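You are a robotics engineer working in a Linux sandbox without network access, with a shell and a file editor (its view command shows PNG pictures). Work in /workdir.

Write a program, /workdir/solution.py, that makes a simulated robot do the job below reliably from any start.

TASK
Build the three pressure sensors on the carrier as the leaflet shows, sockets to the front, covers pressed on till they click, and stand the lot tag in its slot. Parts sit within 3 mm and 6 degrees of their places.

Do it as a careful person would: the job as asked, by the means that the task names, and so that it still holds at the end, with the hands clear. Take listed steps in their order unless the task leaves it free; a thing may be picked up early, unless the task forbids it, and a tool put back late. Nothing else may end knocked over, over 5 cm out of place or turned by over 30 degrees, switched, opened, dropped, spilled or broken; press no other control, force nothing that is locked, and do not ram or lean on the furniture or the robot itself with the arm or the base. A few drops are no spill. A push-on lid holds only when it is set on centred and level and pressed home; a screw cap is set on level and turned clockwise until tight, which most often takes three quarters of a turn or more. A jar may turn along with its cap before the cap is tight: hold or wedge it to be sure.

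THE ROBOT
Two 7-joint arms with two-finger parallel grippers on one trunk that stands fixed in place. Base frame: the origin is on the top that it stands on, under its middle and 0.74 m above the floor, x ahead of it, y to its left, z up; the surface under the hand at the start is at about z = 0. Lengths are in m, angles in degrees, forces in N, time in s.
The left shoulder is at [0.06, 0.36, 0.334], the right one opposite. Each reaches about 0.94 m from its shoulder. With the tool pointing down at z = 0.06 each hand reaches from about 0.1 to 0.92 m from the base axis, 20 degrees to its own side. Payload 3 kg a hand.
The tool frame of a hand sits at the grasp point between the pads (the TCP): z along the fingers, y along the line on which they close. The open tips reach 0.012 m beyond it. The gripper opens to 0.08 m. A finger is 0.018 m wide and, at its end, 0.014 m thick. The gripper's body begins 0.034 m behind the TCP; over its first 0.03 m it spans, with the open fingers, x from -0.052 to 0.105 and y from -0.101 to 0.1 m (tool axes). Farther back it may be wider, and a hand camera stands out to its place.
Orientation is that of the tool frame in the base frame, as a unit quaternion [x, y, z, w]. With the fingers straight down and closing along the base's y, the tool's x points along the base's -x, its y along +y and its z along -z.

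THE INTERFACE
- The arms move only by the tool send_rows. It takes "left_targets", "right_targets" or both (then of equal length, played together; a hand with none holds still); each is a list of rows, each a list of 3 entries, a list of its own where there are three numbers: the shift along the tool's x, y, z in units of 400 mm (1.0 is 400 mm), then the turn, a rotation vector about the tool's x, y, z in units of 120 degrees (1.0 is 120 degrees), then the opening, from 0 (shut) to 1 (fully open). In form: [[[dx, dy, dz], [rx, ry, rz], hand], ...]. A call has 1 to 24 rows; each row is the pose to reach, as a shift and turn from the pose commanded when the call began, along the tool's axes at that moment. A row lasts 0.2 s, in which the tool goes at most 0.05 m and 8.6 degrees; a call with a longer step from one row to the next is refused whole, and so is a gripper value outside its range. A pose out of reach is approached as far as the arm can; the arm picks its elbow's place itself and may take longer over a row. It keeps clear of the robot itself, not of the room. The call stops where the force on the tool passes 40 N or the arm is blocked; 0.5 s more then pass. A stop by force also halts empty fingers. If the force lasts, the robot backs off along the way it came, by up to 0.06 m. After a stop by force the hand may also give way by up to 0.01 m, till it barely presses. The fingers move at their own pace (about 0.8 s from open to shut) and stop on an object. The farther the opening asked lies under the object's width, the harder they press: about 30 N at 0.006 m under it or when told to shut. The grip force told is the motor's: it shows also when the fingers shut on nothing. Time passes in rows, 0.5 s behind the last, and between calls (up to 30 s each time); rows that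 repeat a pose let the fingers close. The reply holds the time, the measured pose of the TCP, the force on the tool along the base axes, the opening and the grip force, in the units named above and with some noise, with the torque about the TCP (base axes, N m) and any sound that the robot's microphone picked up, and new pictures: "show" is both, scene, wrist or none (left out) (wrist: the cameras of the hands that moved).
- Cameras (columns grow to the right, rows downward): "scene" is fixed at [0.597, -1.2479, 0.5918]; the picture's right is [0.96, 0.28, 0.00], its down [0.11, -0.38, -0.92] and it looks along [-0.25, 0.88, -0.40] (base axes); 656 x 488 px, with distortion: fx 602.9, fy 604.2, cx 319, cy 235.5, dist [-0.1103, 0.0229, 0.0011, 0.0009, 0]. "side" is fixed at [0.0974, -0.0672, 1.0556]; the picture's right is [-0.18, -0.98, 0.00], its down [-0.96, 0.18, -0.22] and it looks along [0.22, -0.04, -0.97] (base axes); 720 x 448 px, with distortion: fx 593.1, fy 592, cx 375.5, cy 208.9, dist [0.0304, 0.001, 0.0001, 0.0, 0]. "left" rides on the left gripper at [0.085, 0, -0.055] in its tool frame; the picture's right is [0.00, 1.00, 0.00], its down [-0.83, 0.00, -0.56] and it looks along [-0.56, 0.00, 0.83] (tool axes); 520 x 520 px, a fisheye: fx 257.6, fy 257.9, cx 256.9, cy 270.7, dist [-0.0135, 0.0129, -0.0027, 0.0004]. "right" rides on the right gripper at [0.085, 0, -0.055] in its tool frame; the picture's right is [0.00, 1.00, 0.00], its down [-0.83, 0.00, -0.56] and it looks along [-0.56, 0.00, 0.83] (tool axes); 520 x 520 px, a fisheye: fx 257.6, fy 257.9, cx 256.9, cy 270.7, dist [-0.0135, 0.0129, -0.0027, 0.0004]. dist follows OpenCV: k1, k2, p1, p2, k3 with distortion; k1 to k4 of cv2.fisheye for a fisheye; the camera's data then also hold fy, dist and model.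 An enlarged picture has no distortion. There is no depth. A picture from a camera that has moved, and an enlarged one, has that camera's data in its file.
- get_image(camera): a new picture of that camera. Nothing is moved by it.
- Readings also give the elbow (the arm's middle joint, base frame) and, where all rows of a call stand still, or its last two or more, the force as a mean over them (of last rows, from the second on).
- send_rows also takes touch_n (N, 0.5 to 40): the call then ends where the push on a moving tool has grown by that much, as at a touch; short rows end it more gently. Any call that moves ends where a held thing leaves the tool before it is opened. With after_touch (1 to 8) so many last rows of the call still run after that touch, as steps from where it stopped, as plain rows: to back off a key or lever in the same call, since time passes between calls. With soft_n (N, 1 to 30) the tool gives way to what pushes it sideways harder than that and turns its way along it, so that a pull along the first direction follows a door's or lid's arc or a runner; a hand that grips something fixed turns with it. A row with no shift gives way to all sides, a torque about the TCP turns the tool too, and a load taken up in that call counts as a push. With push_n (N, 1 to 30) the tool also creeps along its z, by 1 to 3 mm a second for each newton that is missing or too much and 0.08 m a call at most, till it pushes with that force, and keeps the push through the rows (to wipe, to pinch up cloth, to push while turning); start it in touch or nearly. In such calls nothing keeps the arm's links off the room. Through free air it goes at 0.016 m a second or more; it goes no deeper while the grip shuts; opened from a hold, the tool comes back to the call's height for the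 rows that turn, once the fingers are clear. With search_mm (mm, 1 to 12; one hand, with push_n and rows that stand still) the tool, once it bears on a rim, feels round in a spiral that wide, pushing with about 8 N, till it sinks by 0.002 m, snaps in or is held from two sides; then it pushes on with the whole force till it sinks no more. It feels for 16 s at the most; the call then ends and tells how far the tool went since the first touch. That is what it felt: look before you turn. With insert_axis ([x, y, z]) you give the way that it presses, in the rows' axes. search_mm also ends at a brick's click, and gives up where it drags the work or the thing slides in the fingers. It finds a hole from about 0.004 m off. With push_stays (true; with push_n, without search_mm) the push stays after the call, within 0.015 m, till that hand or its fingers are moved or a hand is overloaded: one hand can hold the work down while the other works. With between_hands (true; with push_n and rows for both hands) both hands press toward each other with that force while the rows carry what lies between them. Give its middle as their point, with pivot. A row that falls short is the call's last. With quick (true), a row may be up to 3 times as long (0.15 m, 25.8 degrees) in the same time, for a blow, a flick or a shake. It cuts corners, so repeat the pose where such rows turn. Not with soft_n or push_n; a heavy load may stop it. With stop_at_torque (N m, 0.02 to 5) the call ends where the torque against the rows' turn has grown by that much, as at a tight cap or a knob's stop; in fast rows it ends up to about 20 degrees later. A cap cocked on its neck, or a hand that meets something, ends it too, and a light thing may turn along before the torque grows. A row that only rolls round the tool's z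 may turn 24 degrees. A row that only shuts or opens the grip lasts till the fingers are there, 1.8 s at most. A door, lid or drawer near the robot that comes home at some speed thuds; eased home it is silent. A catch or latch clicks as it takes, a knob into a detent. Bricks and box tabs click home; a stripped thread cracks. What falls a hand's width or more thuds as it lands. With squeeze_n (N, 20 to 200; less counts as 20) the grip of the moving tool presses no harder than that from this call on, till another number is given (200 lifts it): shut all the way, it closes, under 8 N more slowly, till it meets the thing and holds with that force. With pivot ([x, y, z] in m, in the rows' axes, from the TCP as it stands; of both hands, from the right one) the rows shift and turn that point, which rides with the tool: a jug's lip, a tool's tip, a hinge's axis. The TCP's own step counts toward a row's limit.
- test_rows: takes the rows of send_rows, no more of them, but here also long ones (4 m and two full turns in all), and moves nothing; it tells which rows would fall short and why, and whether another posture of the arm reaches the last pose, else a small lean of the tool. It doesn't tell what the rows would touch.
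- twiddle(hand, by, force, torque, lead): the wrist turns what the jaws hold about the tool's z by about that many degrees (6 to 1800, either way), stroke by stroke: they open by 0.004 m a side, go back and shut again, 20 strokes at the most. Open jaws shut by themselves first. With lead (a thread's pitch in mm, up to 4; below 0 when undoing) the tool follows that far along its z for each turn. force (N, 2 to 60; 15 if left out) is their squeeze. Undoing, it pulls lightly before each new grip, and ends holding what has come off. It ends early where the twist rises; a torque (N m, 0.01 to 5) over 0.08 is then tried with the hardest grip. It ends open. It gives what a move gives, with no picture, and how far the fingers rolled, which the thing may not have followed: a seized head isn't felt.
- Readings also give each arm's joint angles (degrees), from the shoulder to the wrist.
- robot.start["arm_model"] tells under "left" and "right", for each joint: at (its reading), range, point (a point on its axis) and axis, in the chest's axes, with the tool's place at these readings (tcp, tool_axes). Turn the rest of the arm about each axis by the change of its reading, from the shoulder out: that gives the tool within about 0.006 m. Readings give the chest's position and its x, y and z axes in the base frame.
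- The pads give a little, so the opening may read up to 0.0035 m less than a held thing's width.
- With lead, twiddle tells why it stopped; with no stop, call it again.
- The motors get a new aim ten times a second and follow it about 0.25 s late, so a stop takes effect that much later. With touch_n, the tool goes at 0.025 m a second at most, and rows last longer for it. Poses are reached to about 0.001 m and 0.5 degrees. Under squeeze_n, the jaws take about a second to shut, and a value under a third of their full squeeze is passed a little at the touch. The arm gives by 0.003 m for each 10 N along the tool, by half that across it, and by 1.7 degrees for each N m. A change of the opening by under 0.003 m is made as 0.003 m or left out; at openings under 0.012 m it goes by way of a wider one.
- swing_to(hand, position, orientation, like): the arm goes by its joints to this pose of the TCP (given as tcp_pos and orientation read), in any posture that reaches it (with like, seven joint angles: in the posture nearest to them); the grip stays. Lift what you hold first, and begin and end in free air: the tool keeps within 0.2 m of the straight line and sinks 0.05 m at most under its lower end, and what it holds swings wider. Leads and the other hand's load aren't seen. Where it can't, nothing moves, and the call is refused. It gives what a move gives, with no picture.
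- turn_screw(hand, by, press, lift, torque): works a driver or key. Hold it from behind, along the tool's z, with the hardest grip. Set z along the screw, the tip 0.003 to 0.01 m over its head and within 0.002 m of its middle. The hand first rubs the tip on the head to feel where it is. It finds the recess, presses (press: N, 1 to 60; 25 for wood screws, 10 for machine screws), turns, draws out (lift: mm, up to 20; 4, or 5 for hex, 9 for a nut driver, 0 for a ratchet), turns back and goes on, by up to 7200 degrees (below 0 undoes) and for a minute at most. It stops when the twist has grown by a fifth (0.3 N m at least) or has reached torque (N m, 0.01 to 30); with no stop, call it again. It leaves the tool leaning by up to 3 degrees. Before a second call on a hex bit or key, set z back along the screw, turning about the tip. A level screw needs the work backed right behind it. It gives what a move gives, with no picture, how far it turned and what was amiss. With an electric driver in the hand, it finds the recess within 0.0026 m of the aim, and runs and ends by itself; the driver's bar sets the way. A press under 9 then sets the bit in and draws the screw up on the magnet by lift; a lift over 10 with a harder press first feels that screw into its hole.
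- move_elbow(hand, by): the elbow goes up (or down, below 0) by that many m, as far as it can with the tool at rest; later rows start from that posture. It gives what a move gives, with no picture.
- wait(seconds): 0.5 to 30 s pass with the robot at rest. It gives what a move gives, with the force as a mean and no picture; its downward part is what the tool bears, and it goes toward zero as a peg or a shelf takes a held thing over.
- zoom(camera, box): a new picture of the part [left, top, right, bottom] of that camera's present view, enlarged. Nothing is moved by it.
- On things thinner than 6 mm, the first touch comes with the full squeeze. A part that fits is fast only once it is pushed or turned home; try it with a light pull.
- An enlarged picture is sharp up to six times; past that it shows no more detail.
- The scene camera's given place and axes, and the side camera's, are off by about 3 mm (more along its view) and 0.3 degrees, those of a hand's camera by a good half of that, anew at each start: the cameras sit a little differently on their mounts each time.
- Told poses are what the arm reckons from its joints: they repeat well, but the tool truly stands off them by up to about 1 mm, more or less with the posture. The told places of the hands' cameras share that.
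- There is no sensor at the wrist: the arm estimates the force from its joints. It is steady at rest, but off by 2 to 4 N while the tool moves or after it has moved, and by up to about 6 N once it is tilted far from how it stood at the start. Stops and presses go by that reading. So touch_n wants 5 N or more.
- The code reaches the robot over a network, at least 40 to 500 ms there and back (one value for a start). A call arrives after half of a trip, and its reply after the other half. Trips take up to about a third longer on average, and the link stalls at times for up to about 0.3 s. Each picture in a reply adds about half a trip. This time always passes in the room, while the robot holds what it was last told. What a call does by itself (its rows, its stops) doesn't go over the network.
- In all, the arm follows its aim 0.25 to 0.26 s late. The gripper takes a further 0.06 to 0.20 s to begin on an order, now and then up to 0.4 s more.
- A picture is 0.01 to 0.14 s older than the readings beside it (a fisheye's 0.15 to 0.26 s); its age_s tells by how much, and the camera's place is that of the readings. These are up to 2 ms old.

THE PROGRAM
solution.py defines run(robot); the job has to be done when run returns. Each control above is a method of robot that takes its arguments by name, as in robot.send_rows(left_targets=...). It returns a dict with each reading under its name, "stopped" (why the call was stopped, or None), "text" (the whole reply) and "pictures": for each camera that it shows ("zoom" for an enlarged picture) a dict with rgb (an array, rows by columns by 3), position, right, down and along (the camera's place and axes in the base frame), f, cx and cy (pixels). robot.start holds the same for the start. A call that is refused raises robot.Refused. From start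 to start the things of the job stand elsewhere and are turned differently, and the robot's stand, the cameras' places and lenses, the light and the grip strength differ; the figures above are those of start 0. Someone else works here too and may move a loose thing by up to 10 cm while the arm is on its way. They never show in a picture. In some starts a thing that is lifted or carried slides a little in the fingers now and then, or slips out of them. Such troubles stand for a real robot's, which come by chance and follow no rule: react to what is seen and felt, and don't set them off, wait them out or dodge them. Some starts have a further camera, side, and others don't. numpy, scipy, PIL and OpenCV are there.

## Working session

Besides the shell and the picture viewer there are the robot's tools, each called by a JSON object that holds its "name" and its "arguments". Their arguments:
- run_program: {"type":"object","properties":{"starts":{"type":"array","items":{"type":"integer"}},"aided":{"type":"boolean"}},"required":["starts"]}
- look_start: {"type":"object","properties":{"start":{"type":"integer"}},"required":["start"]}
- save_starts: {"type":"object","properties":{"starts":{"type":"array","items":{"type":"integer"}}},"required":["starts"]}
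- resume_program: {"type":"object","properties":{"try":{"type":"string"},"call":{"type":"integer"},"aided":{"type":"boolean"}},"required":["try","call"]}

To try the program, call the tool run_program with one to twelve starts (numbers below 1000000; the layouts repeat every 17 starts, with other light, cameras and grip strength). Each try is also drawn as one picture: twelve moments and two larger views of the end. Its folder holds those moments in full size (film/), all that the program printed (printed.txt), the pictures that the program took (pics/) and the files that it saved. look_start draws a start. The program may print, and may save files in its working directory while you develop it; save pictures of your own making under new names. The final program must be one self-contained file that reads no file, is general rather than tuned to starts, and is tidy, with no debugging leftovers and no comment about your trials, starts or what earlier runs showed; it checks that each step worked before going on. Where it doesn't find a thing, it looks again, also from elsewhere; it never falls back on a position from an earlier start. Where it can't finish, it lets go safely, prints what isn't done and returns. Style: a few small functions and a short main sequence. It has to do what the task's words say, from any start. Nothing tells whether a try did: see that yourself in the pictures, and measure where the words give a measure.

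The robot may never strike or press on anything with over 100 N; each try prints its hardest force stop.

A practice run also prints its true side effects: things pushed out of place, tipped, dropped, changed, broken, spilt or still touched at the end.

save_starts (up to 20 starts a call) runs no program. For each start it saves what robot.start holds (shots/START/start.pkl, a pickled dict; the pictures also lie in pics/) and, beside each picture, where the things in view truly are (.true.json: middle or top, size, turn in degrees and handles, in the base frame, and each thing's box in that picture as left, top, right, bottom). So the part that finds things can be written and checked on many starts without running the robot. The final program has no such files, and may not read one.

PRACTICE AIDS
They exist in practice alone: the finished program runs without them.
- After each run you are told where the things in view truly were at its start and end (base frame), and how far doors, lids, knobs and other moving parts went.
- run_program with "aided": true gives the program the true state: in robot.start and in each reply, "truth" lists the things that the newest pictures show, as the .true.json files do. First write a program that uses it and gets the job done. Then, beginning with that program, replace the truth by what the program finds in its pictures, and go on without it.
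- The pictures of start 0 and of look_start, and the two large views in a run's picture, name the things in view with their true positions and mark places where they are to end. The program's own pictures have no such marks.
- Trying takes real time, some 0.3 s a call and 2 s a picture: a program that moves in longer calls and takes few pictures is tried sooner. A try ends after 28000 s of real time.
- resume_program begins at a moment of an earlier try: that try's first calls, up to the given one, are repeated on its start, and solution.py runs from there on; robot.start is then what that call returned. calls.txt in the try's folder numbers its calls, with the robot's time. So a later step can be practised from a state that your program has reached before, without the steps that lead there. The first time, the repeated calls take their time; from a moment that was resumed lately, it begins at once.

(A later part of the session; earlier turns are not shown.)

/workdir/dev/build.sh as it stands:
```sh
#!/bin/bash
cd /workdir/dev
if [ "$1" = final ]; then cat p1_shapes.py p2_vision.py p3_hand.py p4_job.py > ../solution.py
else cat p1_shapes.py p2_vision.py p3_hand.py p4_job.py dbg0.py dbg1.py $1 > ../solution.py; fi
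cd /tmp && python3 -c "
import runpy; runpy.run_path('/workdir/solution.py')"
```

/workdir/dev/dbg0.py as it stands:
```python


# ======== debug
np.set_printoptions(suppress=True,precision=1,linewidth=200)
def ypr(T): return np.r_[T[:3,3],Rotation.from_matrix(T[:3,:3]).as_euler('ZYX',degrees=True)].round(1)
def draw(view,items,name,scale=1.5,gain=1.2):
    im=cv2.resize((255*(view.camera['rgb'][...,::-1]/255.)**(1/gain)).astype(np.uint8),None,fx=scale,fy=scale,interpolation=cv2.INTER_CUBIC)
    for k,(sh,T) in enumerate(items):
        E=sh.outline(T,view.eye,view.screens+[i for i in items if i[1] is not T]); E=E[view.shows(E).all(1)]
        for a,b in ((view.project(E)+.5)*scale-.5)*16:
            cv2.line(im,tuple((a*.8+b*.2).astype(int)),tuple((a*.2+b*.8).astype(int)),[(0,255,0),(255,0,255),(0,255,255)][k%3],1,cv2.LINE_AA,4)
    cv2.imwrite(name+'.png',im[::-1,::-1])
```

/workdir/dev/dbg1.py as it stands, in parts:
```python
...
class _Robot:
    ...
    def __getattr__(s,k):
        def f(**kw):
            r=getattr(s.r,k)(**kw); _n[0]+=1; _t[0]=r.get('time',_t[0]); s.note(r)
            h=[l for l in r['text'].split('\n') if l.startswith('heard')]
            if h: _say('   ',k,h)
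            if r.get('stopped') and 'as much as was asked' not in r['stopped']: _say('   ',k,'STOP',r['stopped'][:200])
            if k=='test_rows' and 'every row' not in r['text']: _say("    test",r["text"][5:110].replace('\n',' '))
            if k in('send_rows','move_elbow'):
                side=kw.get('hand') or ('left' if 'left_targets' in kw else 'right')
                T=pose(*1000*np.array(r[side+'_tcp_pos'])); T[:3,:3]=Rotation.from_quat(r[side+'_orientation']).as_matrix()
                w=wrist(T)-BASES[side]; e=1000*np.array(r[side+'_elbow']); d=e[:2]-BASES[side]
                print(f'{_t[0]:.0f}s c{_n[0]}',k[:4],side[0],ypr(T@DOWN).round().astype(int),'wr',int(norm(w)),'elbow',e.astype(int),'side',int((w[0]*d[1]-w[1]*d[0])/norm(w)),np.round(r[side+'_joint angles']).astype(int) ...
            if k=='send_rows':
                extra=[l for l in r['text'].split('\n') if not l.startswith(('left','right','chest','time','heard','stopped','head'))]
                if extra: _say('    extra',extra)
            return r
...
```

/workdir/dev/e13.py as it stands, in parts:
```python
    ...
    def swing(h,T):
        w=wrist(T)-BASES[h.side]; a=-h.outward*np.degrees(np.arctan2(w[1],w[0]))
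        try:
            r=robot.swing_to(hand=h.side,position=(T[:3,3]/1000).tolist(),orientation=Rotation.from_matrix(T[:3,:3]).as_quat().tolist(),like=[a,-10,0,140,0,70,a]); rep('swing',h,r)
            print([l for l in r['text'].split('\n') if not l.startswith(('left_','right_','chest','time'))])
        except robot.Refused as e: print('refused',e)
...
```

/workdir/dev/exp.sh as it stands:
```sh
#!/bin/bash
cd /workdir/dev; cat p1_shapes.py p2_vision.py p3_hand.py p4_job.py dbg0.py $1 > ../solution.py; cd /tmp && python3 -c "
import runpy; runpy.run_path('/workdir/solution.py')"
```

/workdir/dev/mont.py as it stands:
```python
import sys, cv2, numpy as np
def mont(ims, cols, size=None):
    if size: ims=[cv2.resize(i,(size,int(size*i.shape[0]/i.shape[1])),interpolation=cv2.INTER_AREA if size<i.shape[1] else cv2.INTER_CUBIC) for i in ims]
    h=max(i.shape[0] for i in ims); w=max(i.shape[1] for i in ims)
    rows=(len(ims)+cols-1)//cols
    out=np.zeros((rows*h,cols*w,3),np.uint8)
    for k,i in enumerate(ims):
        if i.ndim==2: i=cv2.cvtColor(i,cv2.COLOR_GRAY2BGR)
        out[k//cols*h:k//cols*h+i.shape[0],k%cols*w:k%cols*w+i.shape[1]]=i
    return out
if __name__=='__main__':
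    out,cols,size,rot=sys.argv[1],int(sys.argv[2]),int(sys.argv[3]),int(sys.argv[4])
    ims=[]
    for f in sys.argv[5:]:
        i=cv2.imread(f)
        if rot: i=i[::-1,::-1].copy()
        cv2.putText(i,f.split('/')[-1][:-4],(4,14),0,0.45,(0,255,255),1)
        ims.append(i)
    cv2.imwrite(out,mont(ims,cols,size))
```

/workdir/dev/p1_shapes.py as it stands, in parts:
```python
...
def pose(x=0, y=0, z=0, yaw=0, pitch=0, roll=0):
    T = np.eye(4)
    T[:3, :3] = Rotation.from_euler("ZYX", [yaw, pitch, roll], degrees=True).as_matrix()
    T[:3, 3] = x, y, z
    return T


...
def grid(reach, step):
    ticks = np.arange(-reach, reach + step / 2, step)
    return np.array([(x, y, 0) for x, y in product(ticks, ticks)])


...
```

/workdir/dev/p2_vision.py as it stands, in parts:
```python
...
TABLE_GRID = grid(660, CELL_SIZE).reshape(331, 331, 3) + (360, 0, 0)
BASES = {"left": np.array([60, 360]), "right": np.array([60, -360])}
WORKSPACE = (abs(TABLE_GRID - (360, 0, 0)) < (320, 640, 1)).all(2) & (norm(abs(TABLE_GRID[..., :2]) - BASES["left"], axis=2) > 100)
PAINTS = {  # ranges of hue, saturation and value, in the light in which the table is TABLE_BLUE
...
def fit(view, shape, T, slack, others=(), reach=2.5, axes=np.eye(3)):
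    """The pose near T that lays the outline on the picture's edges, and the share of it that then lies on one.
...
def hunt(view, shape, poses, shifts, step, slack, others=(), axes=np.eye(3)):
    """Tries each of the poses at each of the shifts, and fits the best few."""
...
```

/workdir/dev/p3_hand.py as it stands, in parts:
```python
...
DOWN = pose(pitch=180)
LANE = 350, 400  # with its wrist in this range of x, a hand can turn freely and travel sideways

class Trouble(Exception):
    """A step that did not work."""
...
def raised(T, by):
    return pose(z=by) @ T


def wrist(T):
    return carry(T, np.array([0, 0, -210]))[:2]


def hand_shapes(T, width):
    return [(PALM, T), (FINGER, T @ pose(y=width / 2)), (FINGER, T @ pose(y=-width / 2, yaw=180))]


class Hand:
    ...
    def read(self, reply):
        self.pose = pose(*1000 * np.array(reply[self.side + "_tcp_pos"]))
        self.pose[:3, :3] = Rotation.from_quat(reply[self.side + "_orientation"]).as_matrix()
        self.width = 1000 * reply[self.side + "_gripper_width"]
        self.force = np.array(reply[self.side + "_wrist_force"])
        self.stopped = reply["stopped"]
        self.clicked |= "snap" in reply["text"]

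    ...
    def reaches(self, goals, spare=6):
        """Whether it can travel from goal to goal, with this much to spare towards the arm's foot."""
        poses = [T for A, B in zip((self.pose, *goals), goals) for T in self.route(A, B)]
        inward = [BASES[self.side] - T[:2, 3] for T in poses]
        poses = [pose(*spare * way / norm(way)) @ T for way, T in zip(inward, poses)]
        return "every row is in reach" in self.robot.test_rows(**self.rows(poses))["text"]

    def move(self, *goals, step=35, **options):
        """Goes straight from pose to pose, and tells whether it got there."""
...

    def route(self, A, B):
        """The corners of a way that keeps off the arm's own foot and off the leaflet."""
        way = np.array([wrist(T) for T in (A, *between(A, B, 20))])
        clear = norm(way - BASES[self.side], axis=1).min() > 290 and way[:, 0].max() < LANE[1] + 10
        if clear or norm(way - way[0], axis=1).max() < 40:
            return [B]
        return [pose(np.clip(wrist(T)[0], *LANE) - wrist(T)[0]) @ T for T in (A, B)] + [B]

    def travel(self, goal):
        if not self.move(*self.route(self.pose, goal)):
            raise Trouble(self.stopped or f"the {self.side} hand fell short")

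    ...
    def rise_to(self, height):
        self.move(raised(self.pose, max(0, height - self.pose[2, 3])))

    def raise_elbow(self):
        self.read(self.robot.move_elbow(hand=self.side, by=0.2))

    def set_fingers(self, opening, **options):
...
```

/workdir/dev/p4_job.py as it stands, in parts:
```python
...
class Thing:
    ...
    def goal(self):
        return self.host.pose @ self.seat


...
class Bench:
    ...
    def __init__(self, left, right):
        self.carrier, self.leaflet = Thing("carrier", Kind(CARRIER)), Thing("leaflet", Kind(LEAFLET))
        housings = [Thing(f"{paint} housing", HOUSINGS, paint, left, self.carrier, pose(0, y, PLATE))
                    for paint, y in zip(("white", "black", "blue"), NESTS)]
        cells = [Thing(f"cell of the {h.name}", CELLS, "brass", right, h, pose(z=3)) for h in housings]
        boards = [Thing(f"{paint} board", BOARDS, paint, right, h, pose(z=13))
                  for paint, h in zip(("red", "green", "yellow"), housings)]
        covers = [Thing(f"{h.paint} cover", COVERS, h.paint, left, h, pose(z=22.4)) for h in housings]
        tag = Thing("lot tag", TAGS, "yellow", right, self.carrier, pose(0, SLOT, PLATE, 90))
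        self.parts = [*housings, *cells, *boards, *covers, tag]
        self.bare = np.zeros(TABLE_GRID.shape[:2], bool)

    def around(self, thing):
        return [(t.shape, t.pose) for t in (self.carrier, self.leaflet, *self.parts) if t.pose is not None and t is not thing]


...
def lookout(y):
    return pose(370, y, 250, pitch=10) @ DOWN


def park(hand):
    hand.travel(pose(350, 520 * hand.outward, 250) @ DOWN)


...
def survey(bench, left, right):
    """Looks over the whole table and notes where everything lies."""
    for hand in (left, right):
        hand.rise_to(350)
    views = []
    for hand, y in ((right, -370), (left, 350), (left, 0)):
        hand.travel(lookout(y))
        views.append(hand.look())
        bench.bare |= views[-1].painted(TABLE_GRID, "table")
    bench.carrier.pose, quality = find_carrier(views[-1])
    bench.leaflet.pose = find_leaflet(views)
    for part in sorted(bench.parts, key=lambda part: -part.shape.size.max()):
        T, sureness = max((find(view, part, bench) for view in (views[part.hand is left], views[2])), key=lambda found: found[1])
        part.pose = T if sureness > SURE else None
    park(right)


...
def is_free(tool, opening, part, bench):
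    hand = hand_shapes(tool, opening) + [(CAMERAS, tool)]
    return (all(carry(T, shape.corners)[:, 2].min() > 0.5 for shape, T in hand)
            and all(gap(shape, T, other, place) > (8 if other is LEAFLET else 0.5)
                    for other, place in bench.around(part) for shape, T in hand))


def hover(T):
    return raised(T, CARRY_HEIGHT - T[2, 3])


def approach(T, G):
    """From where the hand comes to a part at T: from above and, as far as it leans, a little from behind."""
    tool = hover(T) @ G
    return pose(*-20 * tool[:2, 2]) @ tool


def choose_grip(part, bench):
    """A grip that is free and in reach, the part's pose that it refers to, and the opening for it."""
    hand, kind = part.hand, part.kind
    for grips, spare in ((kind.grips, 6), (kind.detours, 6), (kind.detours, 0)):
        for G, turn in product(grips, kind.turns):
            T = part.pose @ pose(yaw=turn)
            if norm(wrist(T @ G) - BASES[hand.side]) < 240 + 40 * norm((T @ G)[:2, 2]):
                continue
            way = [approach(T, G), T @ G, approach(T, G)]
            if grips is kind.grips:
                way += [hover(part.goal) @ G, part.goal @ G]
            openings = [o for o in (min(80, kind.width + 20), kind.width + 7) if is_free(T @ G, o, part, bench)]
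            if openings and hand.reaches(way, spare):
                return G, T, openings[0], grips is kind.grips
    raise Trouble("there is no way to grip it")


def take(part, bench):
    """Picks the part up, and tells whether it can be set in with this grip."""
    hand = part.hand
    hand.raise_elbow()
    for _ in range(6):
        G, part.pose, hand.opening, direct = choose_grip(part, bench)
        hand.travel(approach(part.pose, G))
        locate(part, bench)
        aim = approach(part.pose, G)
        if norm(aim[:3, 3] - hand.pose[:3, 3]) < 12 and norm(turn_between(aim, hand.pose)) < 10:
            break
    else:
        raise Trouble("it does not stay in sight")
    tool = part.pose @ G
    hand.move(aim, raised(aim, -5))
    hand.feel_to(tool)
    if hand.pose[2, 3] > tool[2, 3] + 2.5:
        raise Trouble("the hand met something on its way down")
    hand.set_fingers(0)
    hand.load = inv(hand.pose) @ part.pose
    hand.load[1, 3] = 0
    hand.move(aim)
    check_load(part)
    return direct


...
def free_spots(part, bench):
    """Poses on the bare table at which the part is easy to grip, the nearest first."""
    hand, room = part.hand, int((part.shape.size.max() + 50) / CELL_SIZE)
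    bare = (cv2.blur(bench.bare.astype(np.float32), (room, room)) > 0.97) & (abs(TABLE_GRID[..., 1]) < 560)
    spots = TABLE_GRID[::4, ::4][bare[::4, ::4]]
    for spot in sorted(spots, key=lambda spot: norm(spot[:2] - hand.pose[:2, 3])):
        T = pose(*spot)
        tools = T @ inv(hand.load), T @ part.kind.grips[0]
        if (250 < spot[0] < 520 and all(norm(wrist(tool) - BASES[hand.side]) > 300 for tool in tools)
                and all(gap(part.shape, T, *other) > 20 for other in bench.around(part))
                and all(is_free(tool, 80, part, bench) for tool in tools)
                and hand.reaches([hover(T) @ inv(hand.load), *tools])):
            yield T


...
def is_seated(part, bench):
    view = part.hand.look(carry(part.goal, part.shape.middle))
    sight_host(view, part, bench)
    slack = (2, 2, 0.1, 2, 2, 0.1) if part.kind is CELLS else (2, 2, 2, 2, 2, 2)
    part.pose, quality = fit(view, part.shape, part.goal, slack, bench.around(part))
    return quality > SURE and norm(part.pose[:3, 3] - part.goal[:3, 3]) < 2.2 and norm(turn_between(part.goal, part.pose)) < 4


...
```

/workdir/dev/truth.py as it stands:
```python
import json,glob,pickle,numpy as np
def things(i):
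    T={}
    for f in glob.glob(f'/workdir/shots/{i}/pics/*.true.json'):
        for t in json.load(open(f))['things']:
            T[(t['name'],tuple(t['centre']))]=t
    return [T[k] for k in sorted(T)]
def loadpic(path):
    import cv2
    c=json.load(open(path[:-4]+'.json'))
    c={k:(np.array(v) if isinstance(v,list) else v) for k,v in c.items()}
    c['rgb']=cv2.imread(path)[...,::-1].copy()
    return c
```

```bash
cd /workdir; cat runs/023_start2/printed.txt | cut -c1-260; ls runs/022_start2 | head -20; python3 - <<'E'
import pickle,glob
s=pickle.load(open(sorted(glob.glob('shots/*/start.pkl'))[0],'rb'))
print(s.keys()); 
import pprint; pprint.pprint(s['arm_model'],width=200)
E
```

```text
0 98.7 [306  85  80   0  35   1] wr 460 elbow [296 422 551] side 192 [ 147  -41 -114  142  -21   54   55] None
up 102.2 [306  85 331   0  35   0] wr 459 elbow [200 496 596] side 192 [113 -40 -67 134  -7  86  61] None
swing 107.0 [370 520 330   0  10   0] wr 381 elbow [-15 322 649] side -2 [-26 -30   1 147  -4  72 -24] None
['head pan, tilt: [-3.6, 65.4]']
0 108.1 [ 354 -519  251    0    0    0] wr 335 elbow [-117 -547  534] side -248 [-149   58  120  159  -51   71   11] None
swing 114.7 [ 370 -400  330    0   10    0] wr 349 elbow [ -60 -347  638] side 0 [ -6 -36   0 151  -1  75  -6] None
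['head pan, tilt: [-3.6, 65.4]']
 hover 119.3 [ 401 -400   72   90    0    0] wr 342 elbow [ 167 -362  642] side 9 [  10    5  -15  166    8   10 -102] None
 low 122.9 [ 400 -401   32   90    0    0] wr 343 elbow [ 219 -361  618] side 17 [   1   15   -3  163   19    3 -111] None
 goal 128.0 [285 -95  73  90   0   0] wr 347 elbow [ 132 -280  641] side -4 [ 42   5   7 165  -3  11 -38] None
 up 131.4 [284 -96 329  90   0   0] wr 346 elbow [ -29 -441  636] side 14 [ 45 -36   4 153   3  63 -42] None
swing 133.6 [ 370 -380  329    0   10    0] wr 347 elbow [ -63 -353  636] side 0 [ -3 -37   0 152  -1  75  -3] None
['head pan, tilt: [-3.6, 65.4]']
 hover 140.3 [ 341 -380   72   90    0    0] wr 280 elbow [  81 -115  549] side 245 [ -76  -45   98  168   86   44 -149] None
 low 144.1 [ 340 -380   32   90    0    0] wr 280 elbow [ 121 -103  527] side 260 [ -87  -47  112  164   97   43 -156] None
 goal 149.4 [286 -95  72  90   0   0] wr 346 elbow [ -80 -157  548] side 238 [-36 -44 104 157  80  43 -93] None
 up 152.9 [287 -94 330  90   0   0] wr 348 elbow [-169 -248  538] side 247 [-12 -60  51 150  43  80 -78] None
swing 155.5 [ 370 -380  330    0   10    0] wr 346 elbow [ -62 -352  636] side 0 [ -3 -37   0 152  -1  75  -3] None
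['head pan, tilt: [-3.6, 65.4]']
 hover 162.4 [ 310 -381   72   90    0    0] wr 251 elbow [  56 -122  557] side 236 [ -69  -43   96  173   88   43 -148] None
 low 166.1 [ 309 -380   32   90    0    0] wr 250 elbow [ 102 -105  534] side 257 [ -82  -45  112  169  101   42 -156] None
 goal 171.6 [285 -95  73  90   0  -1] wr 345 elbow [ -82 -159  548] side 238 [-36 -44 104 158  80  43 -93] None
 up 175.0 [286 -96 329  90   0  -1] wr 346 elbow [-169 -250  539] side 246 [-11 -60  51 150  43  80 -78] None
swing 178.1 [ 370 -254  330    0   10    0] wr 362 elbow [ -41 -390  643] side 0 [ 17 -34   0 150   3  74  16] None
['head pan, tilt: [-3.6, 65.4]']
 hover 185.0 [ 293 -255   95   90    0    0] wr 256 elbow [-107 -146  517] side 262 [ -34  -55   90  174   85   55 -117] None
 up 187.5 [ 294 -254  105   90    0    0] wr 257 elbow [-153 -127  414] side 300 [ -32  -75   92  174   90   75 -116] None
swing 191.4 [ 370 -254  330    0   10    0] wr 362 elbow [ -42 -390  643] side 0 [ 17 -34   0 150   3  74  16] None
['head pan, tilt: [-3.6, 65.4]']
 hover 196.9 [ 284 -254   94   90   20    0] wr 287 elbow [  89 -365  658] side -22 [ 45 -11 -17 174 -40  34 -25] None
 up 200.2 [ 283 -254  330   90   20    0] wr 286 elbow [ -18 -548  588] side -98 [ 60 -53 -19 159 -27  89 -35] None
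swing 202.5 [ 370 -195  330    0   10    0] wr 384 elbow [ -14 -393  650] side 1 [ 25 -29   0 146   5  72  24] None
['head pan, tilt: [-3.6, 65.4]']
 hover 209.4 [ 286 -195   72   90    0    0] wr 278 elbow [ -68 -166  563] side 232 [ -36  -41   98  168   85   41 -108] None
 up 212.8 [ 286 -195  330   90    0    0] wr 278 elbow [-191 -238  503] side 246 [-15 -69  41 159  38  85 -91] None
calls.txt
d031_find.png
d038_find.png
d044_find.png
d051_host.png
d058_host.png
d058_seat.png
d063_find.png
d067_find.png
d074_host.png
d081_host.png
d081_seat.png
d086_find.png
d093_host.png
d100_host.png
d100_seat.png
d119_find.png
d135_find.png
d142_host.png
d149_host.png
dict_keys(['stopped', 'text', 'time', 'left_tcp_pos', 'left_orientation', 'left_wrist_force', 'left_ft_torque', 'left_gripper_width', 'left_grasp_force', 'left_joint angles', 'left_elbow', 'right_tcp_pos', 'right_orientation', 'right_wrist_force', 'right_ft_torque', 'right_gripper_width', 'right_grasp_force', 'right_joint angles', 'right_elbow', 'chest position', 'chest axes', 'pictures', 'arm_model'])
{'left': {'at': [31.33, 24.95, 5.4, 82.69, -2.39, 72.4, 36.92],
          'axis': [[0.0, 0.0, -1.0], [0.5199, 0.8542, 0.0], [-0.3603, 0.2193, -0.9067], [0.5905, 0.8061, -0.0397], [-0.7621, 0.5731, 0.3012], [0.6011, 0.7992, 0.0], [-0.001, 0.0008, 1.0]],
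          'point': [[0.06, 0.36, 0.0], [0.06, 0.36, 0.0], [0.1739, 0.2907, 0.2865], [0.2334, 0.2454, 0.2519], [0.548, 0.0131, 0.2148], [0.548, 0.0131, 0.2148], [0.6184, -0.0399, 0.1079]],
          'range': [[-164.0, 164.0], [-99.0, 99.0], [-164.0, 164.0], [6.0, 174.0], [-164.0, 164.0], [-33.0, 179.0], [-209.0, 119.0]],
          'slides': [False, False, False, False, False, False, False],
          'tcp': [0.6185, -0.04, 0.0079],
          'tool_axes': [[-1.0, 0.0004, -0.001], [0.0004, 1.0, -0.0008], [0.001, -0.0008, -1.0]]},
 'right': {'at': [-21.64, -48.49, -2.11, 159.92, -1.71, 68.56, -22.43],
           'axis': [[0.0, 0.0, 1.0], [0.3688, 0.9295, 0.0], [-0.6961, 0.2762, 0.6627], [0.3912, 0.9199, 0.0275], [0.8605, -0.355, -0.3655], [0.3813, 0.9244, -0.0002], [0.0001, -0.0002, -1.0]],
           'point': [[0.06, -0.36, 0.0], [0.06, -0.36, 0.0], [-0.16, -0.2727, 0.2095], [-0.1103, -0.2957, 0.2712], [0.2471, -0.4458, 0.2076], [0.2471, -0.4458, 0.2076], [0.3284, -0.4793, 0.1006]],
           'range': [[-164.0, 164.0], [-99.0, 99.0], [-164.0, 164.0], [6.0, 174.0], [-164.0, 164.0], [-33.0, 179.0], [-209.0, 119.0]],
           'slides': [False, False, False, False, False, False, False],
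           'tcp': [0.3284, -0.4794, 0.0006],
           'tool_axes': [[-1.0, -0.0003, -0.0001], [-0.0003, 1.0, -0.0002], [0.0001, -0.0002, -1.0]]}}
```

```bash
cd /workdir; grep -n -B6 -A3 "NOT SEATED" runs/021_start3/log.txt | cut -c1-200; ls runs/021_start3/*seat.png; grep -h "STOP" runs/0{16,17,18,19,20,21,22}_*/log.txt | cut -c1-150 | sort | uniq -c | sort -rn | head -30
```

```text
84-232s c145  load [ -0.7  -0.6 -16.8 -90.2  -0.   -0.1] 0.79 w 16.3 | est-true [1.1 0.2 0.6] yaw 16.0 tilt 0
85-232s c145  host [286.1  86.2   8.1   0.   -0.1   0. ] 0.75
86-246s c149     send_rows STOP stopped in row 3 (right hand): it sank and bears again, or is held from two sides; the commanded pose is now the measured one
87-246s c149     extra ['the right tool went since the first touch: [-0.001, -0.0008, -0.0046]']
88-246s c149  lower True [-1.   0.1  0.7  0.3 -0.1 -0.4] F [-0.3 -0.6  0.2] True
89-250s c153  host [286.1  86.4   8.4   0.2  -0.1   0. ] 0.76
90:250s c153  NOT SEATED cell of the white housing [ 0.2 -1.1 -0.  -0.   0.1  0.5] 0.32 | est-true [ 0.2 -0.7 -0.1] yaw 17.0 tilt 0
91-256s c158  find cell of the white housing [286.6  89.1   8.    0.2   0.    0.5] 0.7 | est-true [ 0.6  3.1 -3.5] yaw 17.0 tilt 0
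92-258s c160  grip cell of the white housing [ 0.   0.  16.2 90.  -0.   0. ] tool [286.6  89.   24.2  80.2  -0.5   0.1] 25
93-261s c163  find cell of the white housing [287.   89.4   8.   -9.8   0.1   0.5] 0.64 | est-true [ 1.   3.4 -3.5] yaw 17.0 tilt 0
runs/021_start3/d045_seat.png
runs/021_start3/d077_seat.png
runs/021_start3/d096_seat.png
runs/021_start3/d153_seat.png
      1 639s c441     send_rows STOP stopped in row 1 (right hand): the held thing left the tool; the commanded pose is now the measured one
      1 527s c354     send_rows STOP stopped in row 1 (left hand): the held thing left the tool; the commanded pose is now the measured one
      1 346s c236     send_rows STOP stopped in row 3 (right hand): it sank and bears again, or is held from two sides; the commanded pose is now the measured
      1 246s c149     send_rows STOP stopped in row 3 (right hand): it sank and bears again, or is held from two sides; the commanded pose is now the measured
      1 161s c97     send_rows STOP stopped in row 11 (left hand): the arm was blocked (upper arm on something outside); the commanded pose is now the measure
      1 130s c87     send_rows STOP stopped in row 2 (left hand): the held thing left the tool; the commanded pose is now the measured one
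      1 115s c61     send_rows STOP stopped in row 7 (left hand): the held thing left the tool; the commanded pose is now the measured one
      1 108s c58     send_rows STOP stopped in row 2 (left hand): the held thing left the tool; the commanded pose is now the measured onegrep: runs/017_*/log.txt: No such file or directory
grep: runs/018_*/log.txt: No such file or directory
grep: runs/019_*/log.txt: No such file or directory
grep: runs/020_*/log.txt: No such file or directory
```

View /workdir/start0/pics/000_side.png

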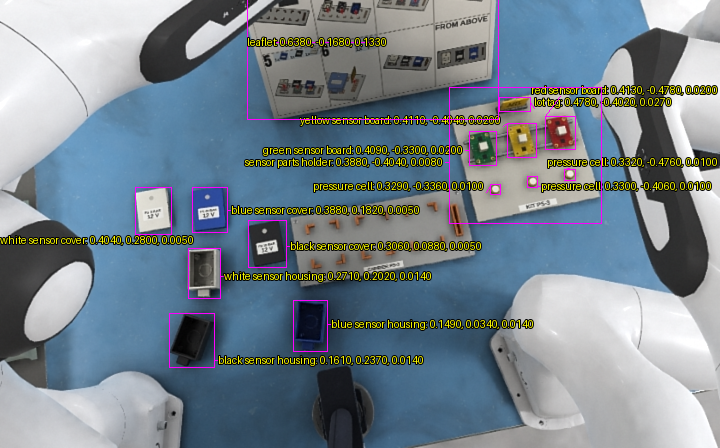

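```bash
cd /workdir; grep -h "SEATED cell" runs/02*/log.txt runs/016*/log.txt| cut -c1-160; ls runs/021_start3/pics | sed -n 1,60p | tr '\n' ' '; python3 dev/mont.py v/a.png 2 600 0 runs/021_start3/d153_seat.png runs/021_start3/d145_host.png
```

```text
250s c153  NOT SEATED cell of the white housing [ 0.2 -1.1 -0.  -0.   0.1  0.5] 0.32 | est-true [ 0.2 -0.7 -0.1] yaw 17.0 tilt 0
197s c129  SEATED cell of the white housing [-0.3  0.8  0.  -0.   0.1 -0. ] 0.97 | est-true [ 1.   0.6 -0.2] yaw -26.0 tilt 0
247s c167  SEATED cell of the black housing [-0.2  0.9 -0.   0.  -0.3 -0.7] 0.73 | est-true [ 0.7  1.  -0.2] yaw -16.0 tilt 0
315s c210  SEATED cell of the blue housing [ 0.1  0.8  0.   0.  -0.   0. ] 0.82 | est-true [ 0.6  0.6 -0.3] yaw 4.0 tilt 0
218s c155  SEATED cell of the white housing [-0.2  0.9  0.  -0.  -0.  -0.4] 0.96 | est-true [ 0.9  1.2 -0.7] yaw -14.0 tilt 0
266s c197  SEATED cell of the black housing [ 0.1  0.9  0.   0.  -0.7 -0.8] 0.71 | est-true [ 0.2  2.  -0.5] yaw -23.0 tilt 0
318s c240  SEATED cell of the blue housing [-0.2  0.5  0.   0.  -0.  -0.4] 0.83 | est-true [ 1.1  1.  -0.5] yaw -15.0 tilt 0
218s c149  SEATED cell of the white housing [ 0.1  0.4  0.  -0.   0.3 -0.6] 0.88 | est-true [-0.3  2.3 -0.3] yaw 24.0 tilt 0
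268s c184  SEATED cell of the black housing [ 0.   0.9  0.  -0.   0.  -0.7] 0.71 | est-true [-0.5  1.3 -0.4] yaw 1.0 tilt 0
322s c219  SEATED cell of the blue housing [-0.3  0.8  0.   0.   0.3 -0.1] 0.8 | est-true [ 0.   0.8 -0.4] yaw -19.0 tilt 0
245s c160  SEATED cell of the white housing [ 0.2 -1.5 -0.   0.   0.1  0.8] 0.43 | est-true [-1.  -1.  -0.1] yaw -1.0 tilt 0
308s c212  SEATED cell of the black housing [ 0.1  1.   0.   0.  -0.3 -0.1] 0.75 | est-true [-0.7  1.  -0.2] yaw 11.0 tilt 0
350s c240  SEATED cell of the blue housing [-0.3  0.6 -0.   0.  -0.2 -0.5] 0.85 | est-true [-0.4  1.2 -0.3] yaw 13.0 tilt 0
265s c273  SEATED cell of the white housing [ 0.1  0.9  0.   0.  -0.5 -0.8] 0.87 | est-true [ 1.2  0.3 -0.6] yaw -63.0 tilt 0
000_left.json 000_left.png 000_right.json 000_right.png 000_scene.json 000_scene.png 000_side.json 000_side.png 006_right.json 006_right.png 010_left.json 010_left.png 014_left.json 014_left.png 019_left.json 019_left.png 023_left.json 023_left.png 029_right.json 029_right.png 033_right.json 033_right.png 041_left.json 041_left.png 050_zoom.json 050_zoom.png 059_zoom.json 059_zoom.png 065_left.json 065_left.png 073_left.json 073_left.png 080_left.json 080_left.png 089_zoom.json 089_zoom.png 097_zoom.json 097_zoom.png 103_left.json 103_left.png 111_zoom.json 111_zoom.png 119_zoom.json 119_zoom.png 140_right.json 140_right.png 158_right.json 158_right.png 166_zoom.json 166_zoom.png 174_zoom.json 174_zoom.png 183_zoom.json 183_zoom.png 188_right.json 188_right.png 194_right.json 194_right.png 201_right.json 201_right.png 
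```

View /workdir/v/a.png

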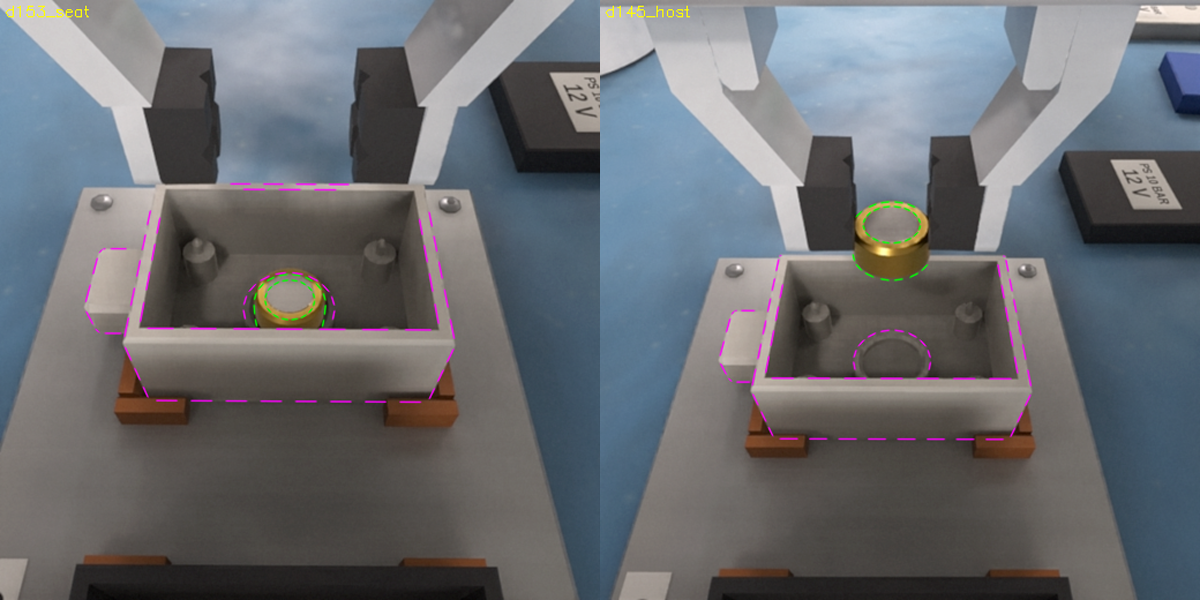

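```bash
cd /workdir/dev; cp p3_hand.py old/p3_hand_v2.py; cp p4_job.py old/p4_job_v2.py; python3 - <<'E'
import re
def sub(f,a,b):
    s=open(f).read(); assert s.count(a)==1,(f,a,s.count(a)); open(f,'w').write(s.replace(a,b))
f='p3_hand.py'
sub(f,'LANE = 350, 400  # with its wrist in this range of x, a hand can turn freely and travel sideways',
'''LANE = 395  # with its wrist at this x, a hand can turn and travel sideways, clear of its own arm and of the leaflet
HIGH = 330  # above everything on the table''')
sub(f,'''def hand_shapes''','''def in_lane(T):
    return pose(LANE - wrist(T)[0]) @ T


def hand_shapes''')
sub(f,'''        self.stopped = reply["stopped"]
''','''        self.twisted = abs(reply[self.side + "_joint angles"][2]) > 30
        self.stopped = reply["stopped"]
''')
sub(f,'''.min() > 290 and way[:, 0].max() < LANE[1] + 10
        if clear or norm(way - way[0], axis=1).max() < 40:
            return [B]
        return [pose(np.clip(wrist(T)[0], *LANE) - wrist(T)[0]) @ T for T in (A, B)] + [B]
''','''.min() > 330 and way[:, 0].max() < LANE + 15
        return [B] if clear or norm(way - way[0], axis=1).max() < 40 else [in_lane(A), in_lane(B), B]
''')
sub(f,'''    def raise_elbow(self):
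        self.read(self.robot.move_elbow(hand=self.side, by=0.2))
''','''    def swing(self, goal):
        """Goes to the goal from high above, where the arm takes a posture with its elbow up."""
        top, (x, y) = raised(goal, HIGH - goal[2, 3]), wrist(goal) - BASES[self.side]
        heading = -self.outward * np.degrees(np.arctan2(y, x))
        start = pose(max(0, LANE - wrist(self.pose)[0]), 0, max(0, HIGH - self.pose[2, 3])) @ self.pose
        if self.move(start) or self.pose[2, 3] > HIGH - 15:
            self.read(self.robot.swing_to(hand=self.side, position=(top[:3, 3] / 1000).tolist(),
                                          orientation=Rotation.from_matrix(top[:3, :3]).as_quat().tolist(),
                                          like=[heading, -30, 0, 150, 0, 70, heading]))
        self.travel(goal)
''')
f='p4_job.py'
sub(f,'''    return pose(370, y, 250, pitch=10) @ DOWN
''','''    return pose(370, np.clip(y, -450, 450), 250, pitch=10) @ DOWN
''')
sub(f,'''    hand.travel(pose(350, 520 * hand.outward, 250) @ DOWN)''','''    hand.swing(pose(LANE, 470 * hand.outward, HIGH) @ DOWN)''')
sub(f,'''    for hand in (left, right):
        hand.rise_to(350)
    views = []
    for hand, y in ((right, -370), (left, 350), (left, 0)):
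        hand.travel(lookout(y))
''','''    views = []
    for hand, y in ((right, -370), (left, 350), (left, 0)):
        hand.swing(lookout(y))
''')
sub(f,'''            hand.travel(lookout(y))
        T, sureness''','''            hand.swing(lookout(y))
        T, sureness''')
sub(f,'''    for grips, spare in ((kind.grips, 6), (kind.detours, 6), (kind.detours, 0)):
        for G, turn in product(grips, kind.turns):
            T = part.pose @ pose(yaw=turn)
            if norm(wrist(T @ G) - BASES[hand.side]) < 240 + 40 * norm((T @ G)[:2, 2]):
                continue
            way = [approach(T, G), T @ G, approach(T, G)]
            if grips is kind.grips:
                way += [hover(part.goal) @ G, part.goal @ G]
''','''    for grips, room in ((kind.grips, 325), (kind.grips, 272), (kind.detours, 300), (kind.detours, 272)):
        for G, turn in product(grips, kind.turns):
            T = part.pose @ pose(yaw=turn)
            ends = [T, part.goal] if grips is kind.grips else [T]
            if any(norm(wrist(end @ G) - BASES[hand.side]) < room for end in ends):
                continue
            way = [tool for end in ends for tool in (approach(end, G), end @ G, approach(end, G))]
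''')
sub(f,'hand.reaches(way, spare)','hand.reaches(way, 6 if room > 272 or grips is kind.grips else 0)')
sub(f,'''    hand.raise_elbow()
''','''    if hand.twisted:
        hand.swing(lookout(part.pose[1, 3]))
''')
sub(f,'''    part.pose, quality = fit(view, part.shape, part.goal, slack, bench.around(part))
''','''    poses = [pose(*shift) @ part.goal for shift in grid(1.2, 1.2)]
    part.pose, quality = hunt(view, part.shape, poses, np.zeros((1, 3)), 1.2, slack, bench.around(part))
''')
sub(f,'pose(z=3))','pose(z=3.5))')
sub(f,'> 300 for tool in tools','> 330 for tool in tools')
sub('p2_vision.py','(abs(TABLE_GRID - (360, 0, 0)) < (320, 640, 1))','(abs(TABLE_GRID - (330, 0, 0)) < (290, 610, 1))')
sub('dbg1.py',"in('send_rows','move_elbow')","in('send_rows','move_elbow','swing_to')")
E
python3 - <<'E'
import sys; sys.path.insert(0,'/workdir/dev')
from truth import *
for i in range(17):
    T=[t for t in things(i) if t['name'].split()[-1] in('housing','cover','board','cell','tag')]
    c=np.array([t['centre'] for t in T])*1000
    print(i,c[:,0].min(),c[:,0].max(),c[:,1].min(),c[:,1].max(),[ (t['name'].split()[-1],round(t['centre'][0]*1000),round(t['centre'][1]*1000),t['yaw']) for t in things(i) if t['name'].split()[-1] in('holder','leaflet','tag')], len(T))
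E
```

```text
0 149.0 478.0 -478.0 280.0 [('leaflet', 638, -168, -89.0), ('tag', 478, -402, -89.0), ('holder', 388, -404, -89.0)] 13
1 193.0 446.0 -347.0 456.0 [('leaflet', 571, 155, -94.0), ('tag', 419, -268, -87.0), ('holder', 330, -274, -87.0)] 13
2 192.0 516.0 -401.0 383.0 [('leaflet', 588, 29, -88.0), ('tag', 341, -326, -89.0), ('holder', 251, -327, -89.0)] 13
3 173.0 483.0 -426.0 402.0 [('leaflet', 558, 2, -90.0), ('tag', 386, -313, -72.0), ('holder', 300, -341, -72.0)] 13
4 139.0 509.0 -416.0 395.0 [('leaflet', 629, -37, -93.0), ('tag', 344, -337, -86.0), ('holder', 254, -343, -86.0)] 13
5 152.0 496.0 -517.0 274.0 [('leaflet', 642, -91, -89.0), ('tag', 443, -402, -70.0), ('holder', 359, -432, -70.0)] 13
6 186.0 479.0 -449.0 439.0 [('leaflet', 574, -119, -93.0), ('tag', 347, -393, -104.0), ('holder', 259, -371, -104.0)] 13
7 184.0 388.0 -351.0 530.0 [('leaflet', 583, 201, -94.0), ('tag', 388, -307, -112.0), ('holder', 305, -274, -112.0)] 13
8 206.0 431.0 -406.0 435.0 [('leaflet', 605, 92, -96.0), ('tag', 427, -314, -81.0), ('holder', 338, -328, -81.0)] 13
9 199.0 500.0 -433.0 427.0 [('leaflet', 636, 12, -92.0), ('tag', 391, -391, -113.0), ('holder', 308, -356, -113.0)] 13
10 184.0 437.0 -326.0 531.0 [('leaflet', 617, 125, -89.0), ('tag', 372, -257, -94.0), ('holder', 282, -251, -94.0)] 13
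11 153.0 397.0 -535.0 350.0 [('leaflet', 622, -234, -86.0), ('tag', 386, -420, -70.0), ('holder', 301, -450, -70.0)] 13
12 138.0 422.0 -359.0 521.0 [('leaflet', 615, 36, -84.0), ('tag', 397, -230, -63.0), ('holder', 317, -271, -63.0)] 13
13 192.0 502.0 -395.0 472.0 [('leaflet', 587, -51, -89.0), ('tag', 356, -266, -63.0), ('holder', 275, -306, -63.0)] 13
14 142.0 515.0 -336.0 489.0 [('leaflet', 623, 113, -95.0), ('tag', 472, -266, -94.0), ('holder', 382, -260, -94.0)] 13
15 238.0 433.0 -329.0 529.0 [('leaflet', 593, 157, -91.0), ('tag', 420, -300, -121.0), ('holder', 343, -254, -121.0)] 13
16 155.0 426.0 -546.0 315.0 [('leaflet', 607, -8, -81.0), ('tag', 426, -438, -74.0), ('holder', 340, -463, -74.0)] 13
```

```bash
cd /workdir/dev; cat > sub.py <<'E'
def sub(f,a,b):
    s=open(f).read(); assert s.count(a)==1,(f,a,s.count(a)); open(f,'w').write(s.replace(a,b))
def put(f,name,text):
    """replace top-level def name by text"""
    import re
    s=open(f).read(); m=re.search(r'^def '+name+r'\(.*?(?=^\S|\Z)',s[:],re.S|re.M) 
    i=s.index('\ndef '+name+'(')+1; j=re.search(r'\n\n\n|\Z',s[i:]).start()+i
    open(f,'w').write(s[:i]+text.strip('\n')+(s[j:] if j<len(s) else '\n'))
E
python3 - <<'E'
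from sub import *
put('p4_job.py','choose_grip','''
def choose_grip(part, bench):
    """A grip that is free and in reach, the part's pose that it refers to, and the opening for it."""
    hand, kind = part.hand, part.kind
    for grips, spare in ((kind.grips, 6), (kind.detours, 6), (kind.detours, 0)):
        direct = grips is kind.grips
        options = [(G, [part.pose @ pose(yaw=turn)] + [part.goal] * direct) for G, turn in product(grips, kind.turns)]
        rooms = [min(ROOMY, *(round(hand.room(T @ G)) for T in places)) for G, places in options]
        for room, (G, places) in sorted(zip(rooms, options), key=lambda option: -option[0]):
            if room < CRAMPED:
                break
            openings = [o for o in (min(80, kind.width + 20), kind.width + 7) if is_free(places[0] @ G, o, part, bench)]
            if openings and hand.reaches([tool for T in places for tool in (approach(T, G), T @ G, approach(T, G))], spare):
                return G, places[0], openings[0], direct
    raise Trouble("there is no way to grip it")
''')
f='p3_hand.py'
sub(f,'HIGH = 330 ','''ROOMY, CRAMPED = 330, 268  # how far from its foot an arm likes to have its wrist, and how far it must
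HIGH = 330 ''')
sub(f,'''    def route(self''','''    def room(self, T):
        return norm(wrist(T) - BASES[self.side])

    def route(self''')
sub(f,'.min() > 330 and','.min() > ROOMY and')
sub('p4_job.py','norm(wrist(tool) - BASES[hand.side]) > 330','hand.room(tool) > ROOMY')
E
cat > rep.py <<'E'
import sys,glob,re,numpy as np
for d in sorted(glob.glob(f'/workdir/runs/{sys.argv[1]}_*'),key=lambda d:int(d.split('start')[1])):
    print('==',d.split('/')[-1],end=' ')
    try:
        L=open(d+'/trace.txt').read().split('\n')[:-1]
        E=np.array([[int(v) for v in re.search(r'elbow \[(.*?)\]',l).group(1).split()] for l in L])
        i=abs(E[:,1]).argmax(); k=E[:,2].argmin()
        print('t',L[-1].split()[0],'elbow max|y|',E[i],L[i].split()[1],'min z',E[k],L[k].split()[1])
        for l in open(d+'/log.txt'):
            if ('STOP' in l and 'it sank' not in l) or '  !' in l and 'check_load' not in l or 'NOT SEATED' in l or 'lower False' in l: print('  ',l.strip().replace('; the commanded pose is now the measured one','')[:150])
    except Exception as e: print(e)
E
./build.sh
```

```text
(no output)
```

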